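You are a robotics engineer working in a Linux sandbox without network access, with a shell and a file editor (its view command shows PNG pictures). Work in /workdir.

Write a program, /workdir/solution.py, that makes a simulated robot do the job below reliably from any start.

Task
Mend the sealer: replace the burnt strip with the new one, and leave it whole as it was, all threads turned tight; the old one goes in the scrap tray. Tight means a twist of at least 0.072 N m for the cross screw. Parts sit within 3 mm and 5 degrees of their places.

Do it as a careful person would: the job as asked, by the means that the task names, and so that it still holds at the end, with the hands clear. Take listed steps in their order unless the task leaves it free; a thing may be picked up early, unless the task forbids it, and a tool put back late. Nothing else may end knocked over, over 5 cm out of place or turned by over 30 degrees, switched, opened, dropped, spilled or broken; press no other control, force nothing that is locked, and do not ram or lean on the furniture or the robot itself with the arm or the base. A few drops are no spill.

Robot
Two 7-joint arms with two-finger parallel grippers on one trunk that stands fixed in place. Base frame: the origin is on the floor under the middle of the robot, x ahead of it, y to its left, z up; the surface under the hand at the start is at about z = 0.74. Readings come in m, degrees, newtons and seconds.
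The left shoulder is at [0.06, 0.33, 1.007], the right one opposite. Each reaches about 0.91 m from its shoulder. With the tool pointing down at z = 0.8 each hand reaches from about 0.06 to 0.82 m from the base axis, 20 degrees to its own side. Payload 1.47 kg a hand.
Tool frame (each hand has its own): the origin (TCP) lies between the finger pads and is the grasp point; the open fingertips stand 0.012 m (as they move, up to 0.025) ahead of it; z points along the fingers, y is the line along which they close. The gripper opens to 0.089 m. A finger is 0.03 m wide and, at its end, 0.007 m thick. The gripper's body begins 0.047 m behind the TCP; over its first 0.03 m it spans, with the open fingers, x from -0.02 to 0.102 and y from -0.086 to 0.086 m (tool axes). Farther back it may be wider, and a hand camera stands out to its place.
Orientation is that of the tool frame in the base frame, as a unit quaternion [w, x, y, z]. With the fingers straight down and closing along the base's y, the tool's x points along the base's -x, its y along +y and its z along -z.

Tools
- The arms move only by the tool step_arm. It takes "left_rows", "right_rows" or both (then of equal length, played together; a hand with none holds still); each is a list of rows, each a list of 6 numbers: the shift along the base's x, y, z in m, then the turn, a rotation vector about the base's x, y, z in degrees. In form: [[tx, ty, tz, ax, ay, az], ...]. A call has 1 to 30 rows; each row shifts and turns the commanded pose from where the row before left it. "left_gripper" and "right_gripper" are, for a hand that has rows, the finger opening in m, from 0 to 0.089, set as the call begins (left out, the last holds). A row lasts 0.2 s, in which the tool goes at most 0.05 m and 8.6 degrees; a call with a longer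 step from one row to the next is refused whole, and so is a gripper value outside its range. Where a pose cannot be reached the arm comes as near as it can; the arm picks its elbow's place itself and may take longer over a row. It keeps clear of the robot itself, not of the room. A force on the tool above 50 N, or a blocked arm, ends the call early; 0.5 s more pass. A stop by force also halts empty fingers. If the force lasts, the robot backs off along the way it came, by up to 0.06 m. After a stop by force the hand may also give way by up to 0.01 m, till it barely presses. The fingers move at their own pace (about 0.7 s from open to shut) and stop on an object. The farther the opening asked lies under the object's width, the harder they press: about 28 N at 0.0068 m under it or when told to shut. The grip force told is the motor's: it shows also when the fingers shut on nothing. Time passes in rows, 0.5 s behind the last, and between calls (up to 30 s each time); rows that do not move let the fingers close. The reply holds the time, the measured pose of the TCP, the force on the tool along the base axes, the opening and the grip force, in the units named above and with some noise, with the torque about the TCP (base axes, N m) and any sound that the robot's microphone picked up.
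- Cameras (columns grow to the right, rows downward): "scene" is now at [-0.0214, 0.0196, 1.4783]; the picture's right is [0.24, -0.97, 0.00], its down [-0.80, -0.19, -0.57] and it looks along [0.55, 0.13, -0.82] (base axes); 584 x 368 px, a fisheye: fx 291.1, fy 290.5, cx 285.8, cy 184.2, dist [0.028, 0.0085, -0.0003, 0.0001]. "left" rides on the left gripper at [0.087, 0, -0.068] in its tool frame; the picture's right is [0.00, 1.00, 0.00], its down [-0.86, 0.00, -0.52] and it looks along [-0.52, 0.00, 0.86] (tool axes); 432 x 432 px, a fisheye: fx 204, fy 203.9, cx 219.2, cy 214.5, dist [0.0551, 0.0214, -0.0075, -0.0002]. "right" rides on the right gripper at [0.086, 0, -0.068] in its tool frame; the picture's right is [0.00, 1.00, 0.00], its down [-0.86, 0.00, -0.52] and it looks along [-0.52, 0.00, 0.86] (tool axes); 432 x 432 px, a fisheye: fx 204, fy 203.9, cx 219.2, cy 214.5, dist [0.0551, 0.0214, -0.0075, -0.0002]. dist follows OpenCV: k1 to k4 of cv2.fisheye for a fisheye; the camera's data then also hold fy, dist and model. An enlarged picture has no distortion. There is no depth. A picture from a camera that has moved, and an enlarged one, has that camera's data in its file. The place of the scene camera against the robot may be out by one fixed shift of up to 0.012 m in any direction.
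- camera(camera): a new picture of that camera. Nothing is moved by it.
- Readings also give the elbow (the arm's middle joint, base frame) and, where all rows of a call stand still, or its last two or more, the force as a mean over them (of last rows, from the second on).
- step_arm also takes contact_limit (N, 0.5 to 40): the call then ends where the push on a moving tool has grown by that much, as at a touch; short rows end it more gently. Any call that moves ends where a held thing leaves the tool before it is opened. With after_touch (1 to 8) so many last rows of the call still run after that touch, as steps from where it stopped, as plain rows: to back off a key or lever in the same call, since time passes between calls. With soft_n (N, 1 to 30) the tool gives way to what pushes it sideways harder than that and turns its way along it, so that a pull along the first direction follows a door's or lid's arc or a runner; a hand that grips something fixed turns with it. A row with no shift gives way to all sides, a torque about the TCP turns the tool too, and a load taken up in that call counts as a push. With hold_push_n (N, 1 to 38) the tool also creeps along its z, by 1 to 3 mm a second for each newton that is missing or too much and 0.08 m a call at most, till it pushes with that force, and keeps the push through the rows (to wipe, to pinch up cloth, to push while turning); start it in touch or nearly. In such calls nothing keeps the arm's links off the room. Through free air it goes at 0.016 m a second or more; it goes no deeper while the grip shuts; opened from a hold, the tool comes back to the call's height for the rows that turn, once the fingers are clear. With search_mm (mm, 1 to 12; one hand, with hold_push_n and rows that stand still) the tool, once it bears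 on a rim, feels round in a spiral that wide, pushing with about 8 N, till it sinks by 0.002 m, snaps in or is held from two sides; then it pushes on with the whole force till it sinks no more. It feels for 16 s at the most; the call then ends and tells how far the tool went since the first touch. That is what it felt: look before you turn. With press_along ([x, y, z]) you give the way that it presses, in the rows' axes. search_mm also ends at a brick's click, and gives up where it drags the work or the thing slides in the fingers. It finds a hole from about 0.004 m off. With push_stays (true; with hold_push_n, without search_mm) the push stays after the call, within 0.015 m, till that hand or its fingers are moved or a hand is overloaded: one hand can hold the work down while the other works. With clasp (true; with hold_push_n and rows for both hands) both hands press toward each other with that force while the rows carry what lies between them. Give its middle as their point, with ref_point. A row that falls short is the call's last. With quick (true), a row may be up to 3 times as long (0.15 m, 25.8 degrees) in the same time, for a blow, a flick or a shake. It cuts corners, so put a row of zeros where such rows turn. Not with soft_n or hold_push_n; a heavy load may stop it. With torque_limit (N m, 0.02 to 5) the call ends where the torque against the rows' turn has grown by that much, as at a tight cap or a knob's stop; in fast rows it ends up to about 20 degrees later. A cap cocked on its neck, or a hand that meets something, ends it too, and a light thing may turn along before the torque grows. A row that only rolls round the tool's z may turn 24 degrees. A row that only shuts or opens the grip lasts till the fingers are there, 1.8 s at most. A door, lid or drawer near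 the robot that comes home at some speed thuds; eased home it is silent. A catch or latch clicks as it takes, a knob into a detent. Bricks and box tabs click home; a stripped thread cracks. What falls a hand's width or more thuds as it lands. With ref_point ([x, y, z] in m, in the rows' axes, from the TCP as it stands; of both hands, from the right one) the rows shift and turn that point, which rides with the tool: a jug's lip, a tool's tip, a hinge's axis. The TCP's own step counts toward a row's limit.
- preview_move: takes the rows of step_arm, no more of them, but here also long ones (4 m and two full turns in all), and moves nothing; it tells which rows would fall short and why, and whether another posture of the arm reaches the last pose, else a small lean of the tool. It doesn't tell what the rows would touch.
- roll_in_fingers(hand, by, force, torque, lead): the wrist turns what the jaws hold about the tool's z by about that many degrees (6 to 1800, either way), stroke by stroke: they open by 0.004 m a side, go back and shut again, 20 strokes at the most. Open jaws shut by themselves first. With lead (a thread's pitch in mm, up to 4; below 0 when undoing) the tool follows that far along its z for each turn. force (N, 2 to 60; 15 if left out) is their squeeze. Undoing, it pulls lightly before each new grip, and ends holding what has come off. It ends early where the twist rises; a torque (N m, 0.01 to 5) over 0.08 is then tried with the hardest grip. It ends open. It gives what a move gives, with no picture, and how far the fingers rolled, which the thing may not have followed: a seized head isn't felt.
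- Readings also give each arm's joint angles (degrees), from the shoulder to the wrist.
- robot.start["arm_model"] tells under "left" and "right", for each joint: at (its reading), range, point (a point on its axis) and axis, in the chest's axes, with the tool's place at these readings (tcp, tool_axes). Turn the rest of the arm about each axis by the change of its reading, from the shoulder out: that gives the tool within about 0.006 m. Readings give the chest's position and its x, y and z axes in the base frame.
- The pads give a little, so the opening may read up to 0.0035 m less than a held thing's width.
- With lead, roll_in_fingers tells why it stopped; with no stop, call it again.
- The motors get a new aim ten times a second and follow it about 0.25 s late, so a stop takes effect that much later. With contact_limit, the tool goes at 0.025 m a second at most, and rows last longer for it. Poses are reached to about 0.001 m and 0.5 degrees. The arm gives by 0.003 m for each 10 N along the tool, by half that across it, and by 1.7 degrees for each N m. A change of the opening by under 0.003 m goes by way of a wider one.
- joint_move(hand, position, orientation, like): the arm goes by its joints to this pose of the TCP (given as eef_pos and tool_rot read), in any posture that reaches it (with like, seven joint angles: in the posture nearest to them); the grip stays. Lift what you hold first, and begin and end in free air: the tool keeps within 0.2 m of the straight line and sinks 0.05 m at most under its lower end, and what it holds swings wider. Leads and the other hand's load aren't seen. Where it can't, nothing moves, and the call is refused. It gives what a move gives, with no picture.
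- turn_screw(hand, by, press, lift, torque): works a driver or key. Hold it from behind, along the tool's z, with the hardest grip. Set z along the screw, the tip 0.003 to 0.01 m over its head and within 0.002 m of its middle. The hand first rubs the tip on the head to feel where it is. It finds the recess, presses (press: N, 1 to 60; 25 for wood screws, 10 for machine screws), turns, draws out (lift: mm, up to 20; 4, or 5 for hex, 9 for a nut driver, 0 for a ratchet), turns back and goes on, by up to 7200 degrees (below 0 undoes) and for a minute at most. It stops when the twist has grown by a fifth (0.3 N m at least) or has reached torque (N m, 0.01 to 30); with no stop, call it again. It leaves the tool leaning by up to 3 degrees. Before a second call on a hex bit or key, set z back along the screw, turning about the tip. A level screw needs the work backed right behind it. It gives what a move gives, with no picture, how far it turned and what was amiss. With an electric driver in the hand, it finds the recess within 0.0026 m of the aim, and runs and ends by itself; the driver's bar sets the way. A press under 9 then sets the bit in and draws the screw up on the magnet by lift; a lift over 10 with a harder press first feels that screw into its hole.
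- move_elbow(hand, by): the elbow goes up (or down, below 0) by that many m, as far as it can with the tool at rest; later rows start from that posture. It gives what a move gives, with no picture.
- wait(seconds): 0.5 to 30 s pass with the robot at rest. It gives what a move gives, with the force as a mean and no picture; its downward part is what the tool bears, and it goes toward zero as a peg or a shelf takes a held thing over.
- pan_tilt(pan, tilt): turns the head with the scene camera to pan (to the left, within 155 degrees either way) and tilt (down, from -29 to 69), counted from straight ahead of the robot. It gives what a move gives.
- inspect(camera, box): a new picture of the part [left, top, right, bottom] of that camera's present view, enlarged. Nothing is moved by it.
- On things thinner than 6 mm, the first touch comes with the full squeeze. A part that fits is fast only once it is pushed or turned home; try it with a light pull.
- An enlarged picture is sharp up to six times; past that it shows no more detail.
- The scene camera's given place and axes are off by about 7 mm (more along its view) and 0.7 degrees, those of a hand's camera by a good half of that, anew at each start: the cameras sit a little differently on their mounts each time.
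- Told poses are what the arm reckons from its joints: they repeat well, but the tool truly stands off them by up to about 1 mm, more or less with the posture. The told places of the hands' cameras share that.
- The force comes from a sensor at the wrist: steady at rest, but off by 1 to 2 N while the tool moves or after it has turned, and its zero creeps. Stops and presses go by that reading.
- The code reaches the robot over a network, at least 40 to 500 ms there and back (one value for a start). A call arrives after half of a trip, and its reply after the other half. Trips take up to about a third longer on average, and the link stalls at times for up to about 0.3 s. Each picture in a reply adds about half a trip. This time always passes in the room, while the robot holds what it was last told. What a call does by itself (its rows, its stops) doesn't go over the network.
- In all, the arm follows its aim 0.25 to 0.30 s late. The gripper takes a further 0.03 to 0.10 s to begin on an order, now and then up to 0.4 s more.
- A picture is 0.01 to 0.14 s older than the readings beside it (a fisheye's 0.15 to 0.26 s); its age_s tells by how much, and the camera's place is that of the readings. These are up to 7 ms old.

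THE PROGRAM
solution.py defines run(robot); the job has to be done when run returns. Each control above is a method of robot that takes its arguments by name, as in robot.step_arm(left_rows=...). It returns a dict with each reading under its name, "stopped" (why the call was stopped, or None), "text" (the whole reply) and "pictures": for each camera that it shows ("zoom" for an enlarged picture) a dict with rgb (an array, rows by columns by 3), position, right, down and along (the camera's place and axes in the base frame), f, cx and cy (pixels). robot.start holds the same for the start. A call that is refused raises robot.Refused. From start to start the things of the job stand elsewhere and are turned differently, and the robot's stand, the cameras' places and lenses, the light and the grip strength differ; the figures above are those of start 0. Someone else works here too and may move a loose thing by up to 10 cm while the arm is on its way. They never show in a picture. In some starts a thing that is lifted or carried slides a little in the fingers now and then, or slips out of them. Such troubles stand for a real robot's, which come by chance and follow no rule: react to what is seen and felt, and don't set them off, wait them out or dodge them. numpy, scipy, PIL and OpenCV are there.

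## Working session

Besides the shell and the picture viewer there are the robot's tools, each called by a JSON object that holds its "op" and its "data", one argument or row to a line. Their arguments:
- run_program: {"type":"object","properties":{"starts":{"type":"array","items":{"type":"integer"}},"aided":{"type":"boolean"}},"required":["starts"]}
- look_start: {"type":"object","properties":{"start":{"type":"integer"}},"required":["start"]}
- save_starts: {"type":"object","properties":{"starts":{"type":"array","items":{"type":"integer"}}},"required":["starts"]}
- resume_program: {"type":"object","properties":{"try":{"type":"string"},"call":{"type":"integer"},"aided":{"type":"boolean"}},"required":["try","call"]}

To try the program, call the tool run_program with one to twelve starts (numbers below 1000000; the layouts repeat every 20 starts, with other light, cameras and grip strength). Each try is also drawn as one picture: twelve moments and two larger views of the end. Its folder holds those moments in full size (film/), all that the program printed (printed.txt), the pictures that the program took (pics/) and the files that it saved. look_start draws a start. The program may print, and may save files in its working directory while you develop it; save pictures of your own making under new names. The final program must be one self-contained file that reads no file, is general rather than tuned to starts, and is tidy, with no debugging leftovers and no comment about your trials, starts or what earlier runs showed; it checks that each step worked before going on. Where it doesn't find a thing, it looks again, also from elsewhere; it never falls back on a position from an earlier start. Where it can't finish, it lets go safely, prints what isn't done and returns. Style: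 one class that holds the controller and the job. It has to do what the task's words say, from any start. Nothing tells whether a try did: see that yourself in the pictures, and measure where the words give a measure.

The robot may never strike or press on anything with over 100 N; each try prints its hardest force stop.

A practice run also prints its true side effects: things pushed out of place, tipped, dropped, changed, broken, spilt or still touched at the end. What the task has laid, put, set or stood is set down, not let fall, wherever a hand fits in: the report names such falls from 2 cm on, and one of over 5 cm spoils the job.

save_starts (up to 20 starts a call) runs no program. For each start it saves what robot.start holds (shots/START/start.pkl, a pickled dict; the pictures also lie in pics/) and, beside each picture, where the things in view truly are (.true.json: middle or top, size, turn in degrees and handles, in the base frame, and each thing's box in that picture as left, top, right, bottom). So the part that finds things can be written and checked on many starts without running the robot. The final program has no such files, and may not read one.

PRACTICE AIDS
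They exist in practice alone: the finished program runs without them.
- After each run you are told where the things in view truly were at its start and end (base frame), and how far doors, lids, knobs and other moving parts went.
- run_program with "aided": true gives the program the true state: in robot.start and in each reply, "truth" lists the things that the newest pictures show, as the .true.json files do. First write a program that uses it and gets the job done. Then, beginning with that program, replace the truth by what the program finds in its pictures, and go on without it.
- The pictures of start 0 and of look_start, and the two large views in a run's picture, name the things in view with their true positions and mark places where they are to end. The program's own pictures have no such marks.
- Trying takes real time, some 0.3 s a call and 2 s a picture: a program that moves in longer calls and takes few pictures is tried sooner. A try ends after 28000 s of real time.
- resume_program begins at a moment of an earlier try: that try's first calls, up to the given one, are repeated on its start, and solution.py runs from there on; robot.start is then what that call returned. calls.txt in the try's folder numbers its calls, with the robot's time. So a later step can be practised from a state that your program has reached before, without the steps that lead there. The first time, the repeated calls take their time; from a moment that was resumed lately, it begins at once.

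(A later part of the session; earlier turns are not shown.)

{"op": "run_program", "data": {
  "starts": [180,181,182,183,184,185,186,187,188,189,190,191],
  "aided": true
}}

```text
start 180: the program ran to its end; ended at 2301 s after 874 calls; force stops 0; side effects: none; picture: runs/037_start180/film.png
truly, at the start (base frame, m): new strip middle [0.272, 0.3, 0.764], turned -90.0 degrees; strip cover middle [0.402, 0.03, 0.82], turned -90.0 degrees; sealer arm middle [0.402, 0.027, 0.851], turned -90.0 degrees; hinge pin middle [0.395, 0.182, 0.846], turned -90.0 degrees; sealer scrap top [0.48, -0.305, 0.756], turned -90.0 degrees; leaflet middle [0.635, 0.2, 0.885], turned -90.0 degrees; sealer body middle [0.401, 0.03, 0.805], turned -90.0 degrees; cross screwdriver middle [0.262, -0.27, 0.767], turned 90.0 degrees; sealer board middle [0.467, 0.0, 0.754], turned -90.0 degrees; scrap tray middle [0.48, -0.305, 0.762], turned -90.0 degrees
truly, at the end (base frame, m): new strip middle [0.272, 0.3, 0.764], turned -90.0 degrees; strip cover middle [0.402, 0.03, 0.82], turned -90.0 degrees; sealer arm middle [0.295, 0.018, 0.773], turned -90.0 degrees; hinge pin middle [0.398, 0.302, 0.761], turned -88.0 degrees; cross screw middle [0.377, -0.148, 0.76], turned -168.0 degrees; sealer scrap top [0.48, -0.305, 0.756], turned -90.0 degrees; cross screwdriver middle [0.266, -0.27, 0.767], turned 89.0 degrees; scrap tray middle [0.48, -0.305, 0.762], turned -90.0 degrees
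Trying to T drop: the right screw slipped out of the fingers.
Trying to T drop: the right screw is nowhere to be seen.
Trying to T drop: the right screw is nowhere to be seen.
The sealer is mended.

start 181: the program ran to its end; ended at 1691 s after 613 calls; force stops 0; side effects: none; picture: runs/037_start181/film.png
truly, at the start (base frame, m): new strip middle [0.272, 0.35, 0.764], turned -90.0 degrees; strip cover middle [0.402, 0.08, 0.82], turned -90.0 degrees; sealer arm middle [0.402, 0.077, 0.851], turned -90.0 degrees; hinge pin middle [0.395, 0.232, 0.846], turned -90.0 degrees; sealer scrap top [0.48, -0.255, 0.756], turned -90.0 degrees; sealer body middle [0.401, 0.08, 0.805], turned -90.0 degrees; sealer board middle [0.467, 0.05, 0.754], turned -90.0 degrees; cross screwdriver middle [0.262, -0.22, 0.767], turned 90.0 degrees; scrap tray middle [0.48, -0.255, 0.762], turned -90.0 degrees; leaflet middle [0.635, 0.25, 0.885], turned -90.0 degrees
truly, at the end (base frame, m): new strip middle [0.272, 0.35, 0.764], turned -90.0 degrees; strip cover middle [0.402, 0.08, 0.82], turned -90.0 degrees; sealer arm middle [0.298, 0.068, 0.773], turned -90.0 degrees; hinge pin middle [0.397, 0.355, 0.761], turned -90.0 degrees; cross screw middle [0.343, -0.18, 0.764], turned -66.0 degrees; sealer scrap top [0.48, -0.255, 0.756], turned -90.0 degrees; cross screwdriver middle [0.256, -0.22, 0.767], turned 89.0 degrees; scrap tray middle [0.48, -0.255, 0.762], turned -90.0 degrees; leaflet middle [0.635, 0.25, 0.885], turned -90.0 degrees
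The sealer is mended.

start 182: the program ran to its end; ended at 2113 s after 1000 calls; force stops 0; side effects: none; picture: runs/037_start182/film.png
truly, at the start (base frame, m): new strip middle [0.322, 0.3, 0.764], turned -90.0 degrees; strip cover middle [0.452, 0.03, 0.82], turned -90.0 degrees; sealer arm middle [0.452, 0.027, 0.851], turned -90.0 degrees; hinge pin middle [0.445, 0.182, 0.846], turned -90.0 degrees; sealer scrap top [0.53, -0.305, 0.756], turned -90.0 degrees; sealer body middle [0.451, 0.03, 0.805], turned -90.0 degrees; leaflet middle [0.685, 0.2, 0.885], turned -90.0 degrees; cross screwdriver middle [0.312, -0.27, 0.767], turned 90.0 degrees; sealer board middle [0.517, 0.0, 0.754], turned -90.0 degrees; scrap tray middle [0.53, -0.305, 0.762], turned -90.0 degrees
truly, at the end (base frame, m): new strip middle [0.322, 0.3, 0.764], turned -90.0 degrees; strip cover middle [0.452, 0.03, 0.82], turned -90.0 degrees; sealer arm middle [0.346, 0.016, 0.773], turned -90.0 degrees; hinge pin middle [0.446, 0.307, 0.761], turned -90.0 degrees; cross screw middle [0.452, -0.088, 0.818], turned 170.0 degrees; sealer scrap top [0.53, -0.305, 0.756], turned -90.0 degrees; cross screwdriver middle [0.314, -0.268, 0.767], turned 89.0 degrees; scrap tray middle [0.53, -0.305, 0.762], turned -90.0 degrees
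Trying to T drop: the right screw does not come free.
Trying to T drop: the right screw does not come free.
Trying to T drop: the right screw does not come free.
The sealer is mended.

start 183: the program ran to its end; ended at 1870 s after 806 calls; force stops 0; side effects: none; picture: runs/037_start183/film.png
truly, at the start (base frame, m): new strip middle [0.272, 0.25, 0.764], turned -90.0 degrees; strip cover middle [0.402, -0.02, 0.82], turned -90.0 degrees; sealer arm middle [0.402, -0.023, 0.851], turned -90.0 degrees; hinge pin middle [0.395, 0.132, 0.846], turned -90.0 degrees; sealer scrap top [0.48, -0.355, 0.756], turned -90.0 degrees; sealer body middle [0.4, -0.02, 0.805], turned -90.0 degrees; sealer board middle [0.467, -0.05, 0.754], turned -90.0 degrees; scrap tray middle [0.48, -0.355, 0.762], turned -90.0 degrees; cross screwdriver middle [0.262, -0.32, 0.767], turned 90.0 degrees; leaflet middle [0.635, 0.15, 0.885], turned -90.0 degrees
truly, at the end (base frame, m): new strip middle [0.272, 0.25, 0.764], turned -90.0 degrees; strip cover middle [0.402, -0.02, 0.82], turned -90.0 degrees; sealer arm middle [0.298, -0.033, 0.773], turned -90.0 degrees; hinge pin middle [0.397, 0.25, 0.761], turned -90.0 degrees; cross screw middle [0.4, -0.144, 0.825], turned 8.0 degrees; sealer scrap top [0.48, -0.355, 0.756], turned -90.0 degrees; cross screwdriver middle [0.261, -0.321, 0.767], turned 88.0 degrees; scrap tray middle [0.48, -0.355, 0.762], turned -90.0 degrees
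Trying to T drop: the right screw slipped out of the fingers.
Trying to T drop: the right screw could not be gripped.
Trying to T drop: the right screw could not be gripped.
The sealer is mended.

start 184: the program ran to its end; ended at 1628 s after 695 calls; force stops 0; side effects: none; picture: runs/037_start184/film.png
truly, at the start (base frame, m): new strip middle [0.272, 0.3, 0.764], turned -90.0 degrees; strip cover middle [0.402, 0.03, 0.82], turned -90.0 degrees; sealer arm middle [0.402, 0.027, 0.851], turned -90.0 degrees; hinge pin middle [0.395, 0.182, 0.846], turned -90.0 degrees; sealer scrap top [0.48, -0.305, 0.756], turned -90.0 degrees; leaflet middle [0.635, 0.2, 0.885], turned -90.0 degrees; sealer body middle [0.401, 0.03, 0.805], turned -90.0 degrees; sealer board middle [0.467, 0.0, 0.754], turned -90.0 degrees; cross screwdriver middle [0.262, -0.27, 0.767], turned 90.0 degrees; scrap tray middle [0.48, -0.305, 0.762], turned -90.0 degrees
truly, at the end (base frame, m): new strip middle [0.272, 0.3, 0.764], turned -90.0 degrees; strip cover middle [0.402, 0.03, 0.82], turned -90.0 degrees; sealer arm middle [0.296, 0.027, 0.773], turned -90.0 degrees; hinge pin middle [0.395, 0.301, 0.761], turned -90.0 degrees; cross screw middle [0.337, -0.244, 0.76], turned -61.0 degrees; sealer scrap top [0.48, -0.305, 0.756], turned -90.0 degrees; cross screwdriver middle [0.265, -0.268, 0.767], turned 89.0 degrees; scrap tray middle [0.48, -0.305, 0.762], turned -90.0 degrees
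Trying to T drop: the right screw slipped out of the fingers.
Trying to T drop: the right screw lies out of reach.
Trying to T drop: the right screw lies out of reach.
The sealer is mended.

start 185: the program ran to its end; ended at 2026 s after 827 calls; force stops 0; side effects: none; picture: runs/037_start185/film.png
truly, at the start (base frame, m): new strip middle [0.272, 0.25, 0.764], turned -90.0 degrees; strip cover middle [0.402, -0.02, 0.82], turned -90.0 degrees; sealer arm middle [0.402, -0.023, 0.851], turned -90.0 degrees; hinge pin middle [0.395, 0.132, 0.846], turned -90.0 degrees; sealer scrap top [0.48, -0.355, 0.756], turned -90.0 degrees; leaflet middle [0.635, 0.15, 0.885], turned -90.0 degrees; sealer body middle [0.4, -0.02, 0.805], turned -90.0 degrees; sealer board middle [0.467, -0.05, 0.754], turned -90.0 degrees; cross screwdriver middle [0.262, -0.32, 0.767], turned 90.0 degrees
truly, at the end (base frame, m): new strip middle [0.272, 0.25, 0.764], turned -90.0 degrees; strip cover middle [0.402, -0.02, 0.82], turned -90.0 degrees; sealer arm middle [0.298, -0.032, 0.773], turned -90.0 degrees; hinge pin middle [0.398, 0.251, 0.761], turned -90.0 degrees; cross screw middle [0.371, -0.209, 0.76], turned -43.0 degrees; sealer scrap top [0.48, -0.355, 0.756], turned -90.0 degrees; cross screwdriver middle [0.263, -0.32, 0.767], turned 89.0 degrees; scrap tray middle [0.48, -0.355, 0.762], turned -90.0 degrees
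Trying to T drop: the right screw slipped out of the fingers.
Trying to T drop: the right screw is nowhere to be seen.
Trying to T drop: the right screw is nowhere to be seen.
The sealer is mended.

start 186: the program ran to its end; ended at 1242 s after 553 calls; force stops 0; side effects: none; picture: runs/037_start186/film.png
truly, at the start (base frame, m): new strip middle [0.322, 0.3, 0.764], turned -90.0 degrees; strip cover middle [0.452, 0.03, 0.82], turned -90.0 degrees; sealer arm middle [0.452, 0.027, 0.851], turned -90.0 degrees; hinge pin middle [0.445, 0.182, 0.846], turned -90.0 degrees; sealer scrap top [0.53, -0.305, 0.756], turned -90.0 degrees; sealer body middle [0.451, 0.03, 0.805], turned -90.0 degrees; cross screwdriver middle [0.312, -0.27, 0.767], turned 90.0 degrees; sealer board middle [0.517, 0.0, 0.754], turned -90.0 degrees; scrap tray middle [0.53, -0.305, 0.762], turned -90.0 degrees
truly, at the end (base frame, m): new strip middle [0.322, 0.3, 0.764], turned -90.0 degrees; strip cover middle [0.452, 0.03, 0.82], turned -90.0 degrees; sealer arm middle [0.348, 0.018, 0.773], turned -90.0 degrees; hinge pin middle [0.447, 0.302, 0.761], turned -90.0 degrees; cross screw middle [0.393, -0.225, 0.776], turned -8.0 degrees; sealer scrap top [0.53, -0.305, 0.756], turned -90.0 degrees; cross screwdriver middle [0.314, -0.271, 0.767], turned 89.0 degrees; scrap tray middle [0.53, -0.305, 0.762], turned -90.0 degrees
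Trying to T drop: the right screw slipped out of the fingers.
The sealer is mended.

start 187: the program ran to its end; ended at 1275 s after 603 calls; force stops 0; side effects: none; picture: runs/037_start187/film.png
truly, at the start (base frame, m): new strip middle [0.272, 0.4, 0.764], turned -90.0 degrees; strip cover middle [0.402, 0.13, 0.82], turned -90.0 degrees; sealer arm middle [0.402, 0.127, 0.851], turned -90.0 degrees; hinge pin middle [0.395, 0.282, 0.846], turned -90.0 degrees; sealer scrap top [0.48, -0.205, 0.756], turned -90.0 degrees; leaflet middle [0.635, 0.3, 0.885], turned -90.0 degrees; sealer body middle [0.4, 0.13, 0.805], turned -90.0 degrees; sealer board middle [0.467, 0.1, 0.754], turned -90.0 degrees; cross screwdriver middle [0.262, -0.17, 0.767], turned 90.0 degrees; scrap tray middle [0.48, -0.205, 0.762], turned -90.0 degrees
truly, at the end (base frame, m): new strip middle [0.272, 0.4, 0.764], turned -90.0 degrees; strip cover middle [0.402, 0.13, 0.82], turned -90.0 degrees; sealer arm middle [0.298, 0.128, 0.773], turned -90.0 degrees; hinge pin middle [0.398, 0.402, 0.761], turned -90.0 degrees; cross screw middle [0.341, -0.13, 0.764], turned 85.0 degrees; sealer scrap top [0.48, -0.205, 0.756], turned -90.0 degrees; leaflet middle [0.635, 0.3, 0.885], turned -90.0 degrees; cross screwdriver middle [0.257, -0.17, 0.767], turned 89.0 degrees; scrap tray middle [0.48, -0.205, 0.762], turned -90.0 degrees
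The sealer is mended.

start 188: the program ran to its end; ended at 1558 s after 681 calls; force stops 0; side effects: none; picture: runs/037_start188/film.png
truly, at the start (base frame, m): new strip middle [0.272, 0.4, 0.764], turned -90.0 degrees; strip cover middle [0.402, 0.13, 0.82], turned -90.0 degrees; sealer arm middle [0.402, 0.127, 0.851], turned -90.0 degrees; hinge pin middle [0.395, 0.282, 0.846], turned -90.0 degrees; sealer scrap top [0.48, -0.205, 0.756], turned -90.0 degrees; sealer body middle [0.401, 0.13, 0.805], turned -90.0 degrees; sealer board middle [0.467, 0.1, 0.754], turned -90.0 degrees; leaflet middle [0.635, 0.3, 0.885], turned -90.0 degrees; scrap tray middle [0.48, -0.205, 0.762], turned -90.0 degrees; cross screwdriver middle [0.262, -0.17, 0.767], turned 90.0 degrees
truly, at the end (base frame, m): new strip middle [0.272, 0.4, 0.764], turned -90.0 degrees; strip cover middle [0.402, 0.13, 0.82], turned -90.0 degrees; sealer arm middle [0.297, 0.128, 0.773], turned -90.0 degrees; hinge pin middle [0.396, 0.403, 0.761], turned -90.0 degrees; cross screw middle [0.386, -0.025, 0.822], turned 169.0 degrees; sealer scrap top [0.48, -0.205, 0.756], turned -90.0 degrees; leaflet middle [0.635, 0.3, 0.885], turned -90.0 degrees; cross screwdriver middle [0.264, -0.169, 0.767], turned 89.0 degrees; scrap tray middle [0.48, -0.205, 0.762], turned -90.0 degrees
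Trying to T drop: the right screw slipped out of the fingers.
Trying to T drop: the right screw lies out of reach.
Trying to T drop: the right screw lies out of reach.
The sealer is mended.

start 189: the program ran to its end; ended at 1716 s after 827 calls; force stops 0; side effects: none; picture: runs/037_start189/film.png
truly, at the start (base frame, m): new strip middle [0.272, 0.25, 0.764], turned -90.0 degrees; strip cover middle [0.402, -0.02, 0.82], turned -90.0 degrees; sealer arm middle [0.402, -0.023, 0.851], turned -90.0 degrees; hinge pin middle [0.395, 0.132, 0.846], turned -90.0 degrees; sealer scrap top [0.48, -0.355, 0.756], turned -90.0 degrees; sealer body middle [0.4, -0.02, 0.805], turned -90.0 degrees; sealer board middle [0.467, -0.05, 0.754], turned -90.0 degrees; leaflet middle [0.635, 0.15, 0.885], turned -90.0 degrees; cross screwdriver middle [0.262, -0.32, 0.767], turned 90.0 degrees; scrap tray middle [0.48, -0.355, 0.762], turned -90.0 degrees
truly, at the end (base frame, m): new strip middle [0.272, 0.25, 0.764], turned -90.0 degrees; strip cover middle [0.402, -0.02, 0.82], turned -90.0 degrees; sealer arm middle [0.297, -0.034, 0.773], turned -90.0 degrees; hinge pin middle [0.396, 0.25, 0.761], turned -90.0 degrees; cross screw middle [0.343, -0.253, 0.755], turned -42.0 degrees; sealer scrap top [0.48, -0.355, 0.756], turned -90.0 degrees; cross screwdriver middle [0.264, -0.32, 0.767], turned 89.0 degrees; scrap tray middle [0.48, -0.355, 0.762], turned -90.0 degrees
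Trying to T drop: the right screw does not come free.
Trying to T drop: the right screw slipped out of the fingers.
Trying to T drop: the right screw lies out of reach.
The sealer is mended.

start 190: the program ran to its end; ended at 1529 s after 644 calls; force stops 0; side effects: none; picture: runs/037_start190/film.png
truly, at the start (base frame, m): new strip middle [0.272, 0.3, 0.764], turned -90.0 degrees; strip cover middle [0.402, 0.03, 0.82], turned -90.0 degrees; sealer arm middle [0.402, 0.027, 0.851], turned -90.0 degrees; hinge pin middle [0.395, 0.182, 0.846], turned -90.0 degrees; sealer scrap top [0.48, -0.305, 0.756], turned -90.0 degrees; sealer body middle [0.4, 0.03, 0.805], turned -90.0 degrees; sealer board middle [0.467, 0.0, 0.754], turned -90.0 degrees; leaflet middle [0.635, 0.2, 0.885], turned -90.0 degrees; cross screwdriver middle [0.262, -0.27, 0.767], turned 90.0 degrees; scrap tray middle [0.48, -0.305, 0.762], turned -90.0 degrees
truly, at the end (base frame, m): new strip middle [0.272, 0.3, 0.764], turned -90.0 degrees; strip cover middle [0.402, 0.03, 0.82], turned -90.0 degrees; sealer arm middle [0.298, 0.016, 0.773], turned -90.0 degrees; hinge pin middle [0.397, 0.301, 0.761], turned -89.0 degrees; cross screw middle [0.364, -0.172, 0.76], turned -107.0 degrees; sealer scrap top [0.48, -0.305, 0.756], turned -90.0 degrees; cross screwdriver middle [0.262, -0.271, 0.767], turned 89.0 degrees; scrap tray middle [0.48, -0.305, 0.762], turned -90.0 degrees
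Trying to T drop: the right screw slipped out of the fingers.
Trying to T drop: the right screw lies out of reach.
Trying to T drop: the right screw lies out of reach.
The sealer is mended.

start 191: the program ran to its end; ended at 1736 s after 808 calls; force stops 0; side effects: none; picture: runs/037_start191/film.png
truly, at the start (base frame, m): new strip middle [0.272, 0.3, 0.764], turned -90.0 degrees; strip cover middle [0.402, 0.03, 0.82], turned -90.0 degrees; sealer arm middle [0.402, 0.027, 0.851], turned -90.0 degrees; hinge pin middle [0.395, 0.182, 0.846], turned -90.0 degrees; sealer scrap top [0.48, -0.305, 0.756], turned -90.0 degrees; scrap tray middle [0.48, -0.305, 0.762], turned -90.0 degrees; sealer body middle [0.401, 0.03, 0.805], turned -90.0 degrees; cross screwdriver middle [0.262, -0.27, 0.767], turned 90.0 degrees; sealer board middle [0.467, 0.0, 0.754], turned -90.0 degrees; leaflet middle [0.635, 0.2, 0.885], turned -90.0 degrees
truly, at the end (base frame, m): new strip middle [0.272, 0.3, 0.764], turned -90.0 degrees; strip cover middle [0.402, 0.03, 0.82], turned -90.0 degrees; sealer arm middle [0.297, 0.017, 0.773], turned -90.0 degrees; hinge pin middle [0.397, 0.302, 0.761], turned -90.0 degrees; cross screw middle [0.402, -0.088, 0.818], turned -31.0 degrees; sealer scrap top [0.48, -0.305, 0.756], turned -90.0 degrees; cross screwdriver middle [0.261, -0.271, 0.767], turned 90.0 degrees; scrap tray middle [0.48, -0.305, 0.762], turned -90.0 degrees
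Trying to T drop: the right screw does not come free.
Trying to T drop: the right screw does not come free.
Trying to T drop: the right screw does not come free.
The sealer is mended.
```

```bash
cd /workdir && for s in 180 181 182 183 184 185; do echo == $s; grep -E "JAM|FAILED|TROUBLE|SLIP" runs/037_start$s/log.txt | cut -c1-170; done
```

```text
== 180
 301    732 JAM spell -1199.222224532762 press 10 lift 9 -> -584.0  [ 0.1 -0.3 -0.5] 0.0 [(11.0, 0)]
 322    814 JAM spell -654.1206407286703 press 10 lift 4 -> -483.0  [ 0.3  0.4 -0.8] 0.0 [(-78.0, 0)]
 342    895 JAM spell -400.0 press 3 lift 4 -> 0.0 the bit has found no recess [1.1 0.  2.7] 0.0 [(70.0, 2)]
 362    935 JAM spell -400.0 press 10 lift 9 -> -4.0 the twist has grown [ 0.2 -0.4 -0.3] -0.01 [(65.0, 0)]
 365    939 JAM   twist left -15 went -14.9 free [0.1 0.2 0. ] 0.01 [(58.0, 0)]
 368    943 JAM   twist left 45 went 19.2 STOP [ 0.  -0.2  0. ] -0.04 [(66.0, 0)]
 371    949 JAM   twist left -45 went -45.1 free [1.  0.3 0.3] 0.01 [(29.0, 0)]
 374    957 JAM   twist left 75 went 74.9 free [-0.3 -0.2 -0.3] 0.0 [(100.0, 0)]
 394   1017 JAM spell -627.005650904081 press 3 lift 4 -> -454.0 it comes no further out [-0.1  0.  -0.8] -0.01 [(-174.0, 0)]
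 414   1090 JAM spell -400.0 press 3 lift 4 -> -399.0  [-0.2  0.6  0.4] 0.02 [(-151.0, 0)]
 434   1146 JAM spell -400.0 press 10 lift 4 -> -399.0 it comes no further out [ 1.1 -1.3 -1.1] 0.0 [(-111.0, 0)]
 454   1230 JAM spell -400.0 press 3 lift 4 -> -354.0 it comes no further out [-0.2  0.1 -1.3] 0.01 [(98.0, 0)]
 474   1323 JAM spell -949.1381866626601 press 10 lift 4 -> -593.0 it comes no further out [ 0.3  0.  -0.7] 0.0 [(174.0, 0)]
 494   1370 JAM spell -400.0 press 3 lift 4 -> -4.0 the twist has grown [-0.2 -0.4  0.3] -0.01 [(175.0, 0)]
 497   1373 JAM   twist left 30 went 5.6 STOP [-0.3  0.3 -0.1] -0.02 [(176.0, 0)]
 498   1376 JAM   rise left 1.2 z 981.7 [ 0.4  0.1 -0.9] 0.0
 501   1380 JAM   twist left 30 went 29.8 free [0.2 0.7 0.3] 0.0 [(176.0, 0)]
 521   1424 JAM spell -400.0 press 3 lift 4 -> -80.0 the twist has grown [ 0.1 -0.8 -0.9] -0.01 [(176.0, 0)]
 537   1454 JAM  gripped [-2.5 -0.7  0.3] 0.01
 538   1456 JAM   rise right 1.8 z 848.3 [-0.8 -0.7 -0.4] 0.0
 538   1456 JAM  FINGERS free
 539   1458 JAM   rise right -1.5999999999999348 z 847.0 [ 0.  -0.3 -0.3] 0.0
 615   1599 SLIP right screw induced [ -31.99 -202.34   45.03    0.24    0.16   -0.08]
 615   1599 TROUBLE the right screw slipped out of the fingers
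 743   1952 TROUBLE the right screw is nowhere to be seen
 869   2294 TROUBLE the right screw is nowhere to be seen
 869   2294 FAILED T drop the right screw is nowhere to be seen
== 181
 299    713 JAM spell -799.2226132375079 press 10 lift 4 -> -483.0  [ 0.1 -0.3 -0.7] 0.01 [(-165.0, 0)]
 320    797 JAM spell -400.0 press 10 lift 9 -> -399.0  [-0.2 -0.2 -1. ] 0.04 [(-43.0, 0)]
 341    876 JAM spell -400.0 press 10 lift 9 -> -399.0  [ 0.2 -1.1 -1. ] 0.04 [(136.0, 0)]
 361    954 JAM spell -400.0 press 10 lift 4 -> -399.0 it comes no further out [ 0.8 -0.9 -0.9] 0.05 [(-74.0, 0)]
 381   1032 JAM spell -400.0 press 10 lift 4 -> -399.0 it comes no further out [ 1.3 -1.8 -0.5] 0.05 [(106.0, 0)]
 401   1105 JAM spell -400.0 press 10 lift 4 -> -264.0 the twist has grown [-0.2  0.8  1.2] -0.04 [(52.0, 0)]
 404   1109 JAM   twist left -15 went -14.9 free [ 0.6  0.1 -0.1] -0.01 [(41.0, 0)]
 407   1115 JAM   twist left 45 went 44.7 free [-0.1  0.6 -0.4] 0.04 [(82.0, 0)]
 427   1199 JAM spell -615.0605357577642 press 3 lift 4 -> -384.0 it comes no further out [-0.2 -0.1 -0.8] 0.0 [(-16.0, 0)]
 448   1279 JAM spell -605.5210204752059 press 10 lift 4 -> -483.0 it comes no further out [-0.1 -0.2 -0.5] 0.0 [(-110.0, 0)]
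 468   1358 JAM spell -400.0 press 3 lift 4 -> -399.0 it comes no further out [-0.1  0.3 -0.8] 0.05 [(86.0, 0)]
 488   1436 JAM spell -400.0 press 10 lift 4 -> -399.0  [ 0.8 -0.7 -0.9] 0.06 [(-94.0, 0)]
 508   1519 JAM spell -450.3006310034174 press 10 lift 4 -> -264.0 the twist has grown [-0.8  0.8  1.6] 0.0 [(-115.0, 0)]
 511   1522 JAM   twist left 30 went 9.5 STOP [ 0.1 -0.5 -0.2] -0.03 [(-110.0, 0)]
 512   1525 JAM   rise left 1.2 z 980.0 [ 0.4 -0.3 -2.8] -0.03
 515   1527 JAM   twist left 30 went 1.4 STOP [-0.1 -0.3 -0.8] -0.04 [(-110.0, 0)]
 516   1530 JAM   rise left -1.2 z 979.9 [-0.3  0.   2.6] -0.03
 519   1533 JAM   twist left -15 went -14.8 free [-0.2  0.1  2.7] -0.02 [(-124.0, 0)]
 522   1539 JAM   twist left 45 went 44.8 free [-0.8  0.3  3.1] 0.04 [(-80.0, 0)]
== 182
 282    559 JAM spell -854.2902886631819 press 3 lift 4 -> -853.0  [-0.2 -0.1 -1.3] 0.01 [(138.0, 0)]
 321    661 JAM spell -400.0 press 10 lift 4 -> -33.0 the twist has grown [-0.3 -0.3  0.4] 0.02 [(88.0, 0)]
 324    664 JAM   twist left -15 went -15.1 free [-1.4  0.2  0.2] 0.01 [(80.0, 0)]
 327    667 JAM   twist left 45 went 19.9 STOP [-0.5  0.4  0.2] -0.05 [(89.0, 0)]
 330    672 JAM   twist left -45 went -45.0 free [1.2 0.2 0.1] 0.0 [(54.0, 0)]
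 333    679 JAM   twist left 75 went 74.8 free [0.3 0.2 0. ] -0.01 [(122.0, 0)]
 353    750 JAM spell -1181.9988765424982 press 10 lift 4 -> -483.0 it comes no further out [ 0.1  0.5 -1.2] -0.01 [(-4.0, 0)]
 374    816 JAM spell -1418.2842784640914 press 3 lift 4 -> -666.0 it comes no further out [-0.1 -0.1 -0.9] -0.01 [(-6.0, 0)]
 395    860 JAM spell -400.0 press 10 lift 4 -> -42.0 the twist has grown [ 0.5 -0.9  0.4] -0.01 [(78.0, 0)]
 398    862 JAM   twist left 30 went 2.8 STOP [ 0.1 -0.3  0. ] -0.41 [(78.0, 0)]
 399    864 JAM   rise left 1.2 z 980.5 [ 0.4  0.1 -2.5] -0.41
 402    866 JAM   twist left 30 went 0.3 STOP [-0.4 -0.1 -0.8] -0.25 [(78.0, 0)]
 403    868 JAM   rise left -1.2 z 980.5 [-0.4  0.   2.4] -0.24
 406    871 JAM   twist left -15 went -14.6 free [0.  0.3 2.8] 0.02 [(65.0, 0)]
 409    876 JAM   twist left 45 went 44.8 free [-0.4 -1.1  2.7] -0.05 [(110.0, 0)]
 431    949 JAM spell -1226.3903382263052 press 10 lift 4 -> -217.0 the twist has grown [0.9 1.5 0.2] -0.07 [(86.0, 0)]
 447    973 JAM  gripped [ 2.3 -0.6 -0.1] -0.01
 448    975 JAM   rise right 1.8 z 845.8 [-0.1  0.  -0.1] -0.01
 448    975 JAM  FINGERS free
 449    977 JAM   rise right -1.2000000000000899 z 844.5 [-0.1 -0.1  0. ] 0.0
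 475   1040 JAM spell -1382.6147617208162 press 10 lift 4 -> -364.0 it comes no further out [ 0.3  0.1 -1. ] 0.0 [(167.0, 0)]
 496   1124 JAM spell -1374.768313061756 press 10 lift 4 -> -221.0 the bit has left its recess [-0.4 -0.1  0.3] -0.01 [(68.0, 5)]
 517   1202 JAM spell -655.4583655349976 press 3 lift 4 -> -474.0 it comes no further out [-0.1  0.4 -1.4] -0.01 [(-32.0, 0)]
 630   1380 TROUBLE the right screw does not come free
 795   1738 TROUBLE the right screw does not come free
 999   2109 TROUBLE the right screw does not come free
 999   2109 FAILED T drop the right screw does not come free
== 183
 303    738 JAM spell -1292.4258354313633 press 10 lift 4 -> -111.0  [ 0.2  0.  -1.2] 0.0 [(-174.0, 0)]
 324    820 JAM spell -553.4464558436457 press 10 lift 4 -> -394.0  [-0.1 -0.2 -1. ] 0.01 [(9.0, 0)]
 344    906 JAM spell -400.0 press 10 lift 9 -> -398.0  [ 0.  -1.2 -0.9] -0.01 [(-100.0, 0)]
 365    950 JAM spell -400.0 press 10 lift 9 -> 0.0 the twist has grown [-0.6 -0.3  0.8] -0.01 [(-122.0, 0)]
 381    979 JAM  gripped [-0.6  0.1  0.2] -0.06
 382    981 JAM   rise right 1.8 z 848.1 [ 0.   0.  -0.1] 0.01
 382    981 JAM  FINGERS free
 383    983 JAM   rise right -2.0000000000000018 z 846.0 [-0.2  0.   0.5] 0.01
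 408   1069 JAM spell -400.0 press 10 lift 4 -> -399.0 it comes no further out [ 0.8 -1.1 -0.7] -0.01 [(15.0, 0)]
 428   1124 JAM spell -400.0 press 10 lift 4 -> -398.0 it comes no further out [ 0.8 -1.3 -0.5] 0.0 [(47.0, 0)]
 449   1198 JAM spell -605.3816941418354 press 3 lift 4 -> -604.0 it comes no further out [ 0.   0.1 -0.8] -0.01 [(30.0, 0)]
 469   1276 JAM spell -400.0 press 10 lift 9 -> -399.0  [ 0.9 -1.  -0.6] -0.01 [(160.0, 0)]
 489   1316 JAM spell -400.0 press 10 lift 4 -> 0.0 the twist has grown [0.  0.  0.7] -0.01 [(146.0, 0)]
 492   1319 JAM   twist left -15 went -15.0 free [-0.1 -0.3  0. ] 0.0 [(137.0, 0)]
 495   1324 JAM   twist left 45 went 21.8 STOP [-0.5  0.   0.3] 0.0 [(148.0, 0)]
 498   1329 JAM   twist left -45 went -45.4 free [-0.2  0.5 -0.1] 0.01 [(111.0, 0)]
 501   1337 JAM   twist left 75 went 75.0 free [-0.1  0.1  0.5] 0.0 [(-178.0, 0)]
 521   1395 JAM spell -422.59232839037867 press 10 lift 4 -> -421.0 it comes no further out [ 0.8 -1.2 -0.8] 0.01 [(-121.0, 0)]
 541   1455 JAM spell -548.4145477768242 press 10 lift 9 -> -156.0 the twist has grown [-1.   0.8  1.1] 0.0 [(-32.0, 0)]
 544   1459 JAM   twist left 30 went 11.7 STOP [-0.5  0.5  0.8] -0.13 [(-26.0, 0)]
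 545   1461 JAM   rise left 1.2 z 980.4 [-0.1 -0.1 -2.4] -0.06
 548   1464 JAM   twist left 30 went 0.6 STOP [-0.5  0.  -0.9] -0.04 [(-26.0, 0)]
 549   1466 JAM   rise left -1.2 z 980.4 [-0.2 -0.1  2.3] -0.04
 552   1469 JAM   twist left -15 went -15.2 free [-0.5 -0.1  3.3] 0.0 [(-39.0, 0)]
 555   1475 JAM   twist left 45 went 44.8 free [ 0.  -0.1  3.1] -0.01 [(6.0, 0)]
 628   1601 SLIP right screw induced [ -13.3  -148.     45.21    0.08   -0.16   -0.01]
 628   1601 TROUBLE the right screw slipped out of the fingers
 717   1736 TROUBLE the right screw could not be gripped
 799   1862 TROUBLE the right screw could not be gripped
 799   1862 FAILED T drop the right screw could not be gripped
== 184
 303    722 JAM spell -1014.9975094530615 press 3 lift 4 -> -929.0 it comes no further out [ 0.   0.1 -0.9] 0.0 [(92.0, 0)]
 323    805 JAM spell -400.0 press 10 lift 9 -> -217.0 the twist has grown [-0.2  0.2  0.8] -0.01 [(79.0, 0)]
 326    809 JAM   twist left 30 went 8.2 STOP [-0.1 -0.2 -0.4] -0.03 [(80.0, 0)]
 327    811 JAM   rise left 1.2 z 979.6 [ 0.1 -0.1 -2.6] -0.02
 330    814 JAM   twist left 30 went 1.5 STOP [-0.6  0.1 -0.9] 0.01 [(80.0, 0)]
 331    816 JAM   rise left -1.2 z 979.6 [-0.7  0.   2.4] 0.0
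 334    819 JAM   twist left -15 went -15.2 free [-0.3  0.   2.6] 0.02 [(65.0, 0)]
 337    825 JAM   twist left 45 went 44.9 free [-0.2  0.   2.8] -0.01 [(110.0, 0)]
 357    863 JAM spell -406.14454438145145 press 3 lift 4 -> -5.0 the twist has grown [-0.8  0.2  1.2] 0.01 [(93.0, 0)]
 373    892 JAM  gripped [-2.7  0.5  0.3] 0.02
 374    894 JAM   rise right 1.8 z 845.8 [-2.3  0.7 -1.8] 0.01
 375    896 JAM   twist right 7 went 6.6 free [-3.2  0.3 -2.2] 0.01 
 376    898 JAM   then [-3.1  0.3 -2.1] 0.01
 377    901 JAM   twist right -14 went -13.6 free [-2.6  0.4 -2.2] 0.01 
 378    903 JAM   then [-2.5  0.4 -2.1] 0.01
 379    906 JAM   twist right 14 went 13.6 free [-0.9 -0.6  0.1] 0.0 
 380    908 JAM   then [-0.3 -0.4  0. ] 0.0
 380    908 JAM  FINGERS free
 381    910 JAM   rise right -1.5999999999999348 z 846.6 [-0.8 -0.9  2.3] 0.0
 407    956 JAM spell -523.7422354737374 press 10 lift 4 -> -4.0 the twist has grown [ 0.5 -0.9  0.2] 0.0 [(82.0, 0)]
 410    960 JAM   twist left 30 went 4.7 STOP [0.  0.4 0. ] -0.14 [(84.0, 0)]
 411    962 JAM   rise left 1.2 z 979.3 [ 0.1  0.  -2.8] -0.13
 414    964 JAM   twist left 30 went 0.5 STOP [-0.2  0.1 -1.3] -0.02 [(84.0, 0)]
 415    967 JAM   rise left -1.2 z 979.3 [ 0.  -0.2  2.3] -0.03
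 418    970 JAM   twist left -15 went -15.0 free [-0.2  0.3  2.9] 0.01 [(70.0, 0)]
 421    976 JAM   twist left 45 went 45.1 free [-0.5  0.3  3.3] -0.01 [(115.0, 0)]
 441   1061 JAM spell -400.0 press 10 lift 9 -> -292.0  [ 0.2 -0.3 -0.5] -0.02 [(-165.0, 0)]
 462   1106 JAM spell -513.8061940190319 press 3 lift 4 -> 0.0 the twist has grown [-0.3  0.   0.6] -0.01 [(-166.0, 0)]
 465   1110 JAM   twist left -15 went -15.1 free [-0.2 -0.2  0.3] 0.0 [(-175.0, 0)]
 468   1114 JAM   twist left 45 went 20.1 STOP [ 0.2 -0.1 -0.1] -0.17 [(-165.0, 0)]
 471   1120 JAM   twist left -45 went -45.0 free [ 0.  -0.1 -0.4] 0.01 [(160.0, 0)]
 474   1127 JAM   twist left 75 went 74.6 free [-0.1 -0.1 -0.3] -0.02 [(-131.0, 0)]
 494   1202 JAM spell -400.0 press 10 lift 4 -> -399.0  [ 0.9 -0.5 -0.6] -0.01 [(10.0, 0)]
 514   1241 JAM spell -400.0 press 10 lift 4 -> 0.0 the twist has grown [-1.   0.6  0.9] 0.0 [(-6.0, 0)]
 530   1269 JAM  gripped [-3.  -0.1  1. ] 0.03
 531   1271 JAM   rise right 1.8 z 847.3 [-1.1 -0.3 -0.2] 0.0
 531   1271 JAM  FINGERS free
 532   1273 JAM   rise right -1.6999999999999238 z 846.3 [-0.6  0.2 -0.1] 0.01
 609   1408 SLIP right screw induced [ -68.55 -280.94   44.89   -0.08    0.     -0.2 ]
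 609   1408 TROUBLE the right screw slipped out of the fingers
 642   1491 TROUBLE the right screw lies out of reach
 690   1616 TROUBLE the right screw lies out of reach
 690   1616 FAILED T drop the right screw lies out of reach
== 185
 279    569 JAM spell -978.6499924034385 press 10 lift 4 -> -473.0  [ 0.1  0.3 -1.2] 0.0 [(-126.0, 0)]
 299    609 JAM spell -641.158340465867 press 10 lift 9 -> -3.0 the twist has grown [-0.2 -0.6  0.6] -0.01 [(-126.0, 0)]
 315    635 JAM  gripped [-0.2 -0.4 -0.3] 0.0
 316    637 JAM   rise right 1.8 z 847.7 [-0.1 -0.3 -0.5] 0.0
 316    637 JAM  FINGERS free
 317    638 JAM   rise right -2.3999999999999577 z 845.4 [-0.2  0.2  2.2] -0.01
 342    725 JAM spell -530.7664833613312 press 10 lift 4 -> -361.0  [ 0.7 -0.2 -1.2] 0.0 [(90.0, 0)]
 363    763 JAM spell -400.0 press 10 lift 4 -> 0.0 the twist has grown [0.  0.3 0.3] 0.0 [(87.0, 0)]
 366    766 JAM   twist left -15 went -15.4 free [-0.9 -0.2  0.3] 0.0 [(79.0, 0)]
 369    770 JAM   twist left 45 went 21.8 STOP [-0.5  0.2  0.1] 0.01 [(90.0, 0)]
 372    775 JAM   twist left -45 went -45.0 free [ 1.4  0.9 -0.4] 0.0 [(53.0, 0)]
 375    782 JAM   twist left 75 went 74.7 free [-0.6 -0.5  0.2] 0.01 [(124.0, 0)]
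 395    851 JAM spell -400.0 press 10 lift 4 -> 0.0 the bit has found no recess [-0.7  0.7  5.1] -0.01 [(-115.0, 6)]
 415    917 JAM spell -400.0 press 10 lift 4 -> -399.0 it comes no further out [ 1.4 -2.1 -0.8] 0.0 [(-10.0, 0)]
 435    998 JAM spell -498.1280078819849 press 10 lift 4 -> -384.0 it comes no further out [-0.2  0.1 -0.9] 0.0 [(-103.0, 0)]
 455   1081 JAM spell -400.0 press 3 lift 4 -> -383.0 it comes no further out [-0.5 -0.2 -1.5] -0.01 [(166.0, 0)]
 475   1160 JAM spell -400.0 press 10 lift 9 -> -399.0  [ 0.  -0.3 -0.6] 0.0 [(-27.0, 0)]
 548   1273 SLIP right screw induced [ -39.77 -212.14   45.1    -0.     -0.16   -0.19]
 548   1273 TROUBLE the right screw slipped out of the fingers
 673   1624 TROUBLE the right screw is nowhere to be seen
 822   2020 TROUBLE the right screw is nowhere to be seen
 822   2020 FAILED T drop the right screw is nowhere to be seen
```

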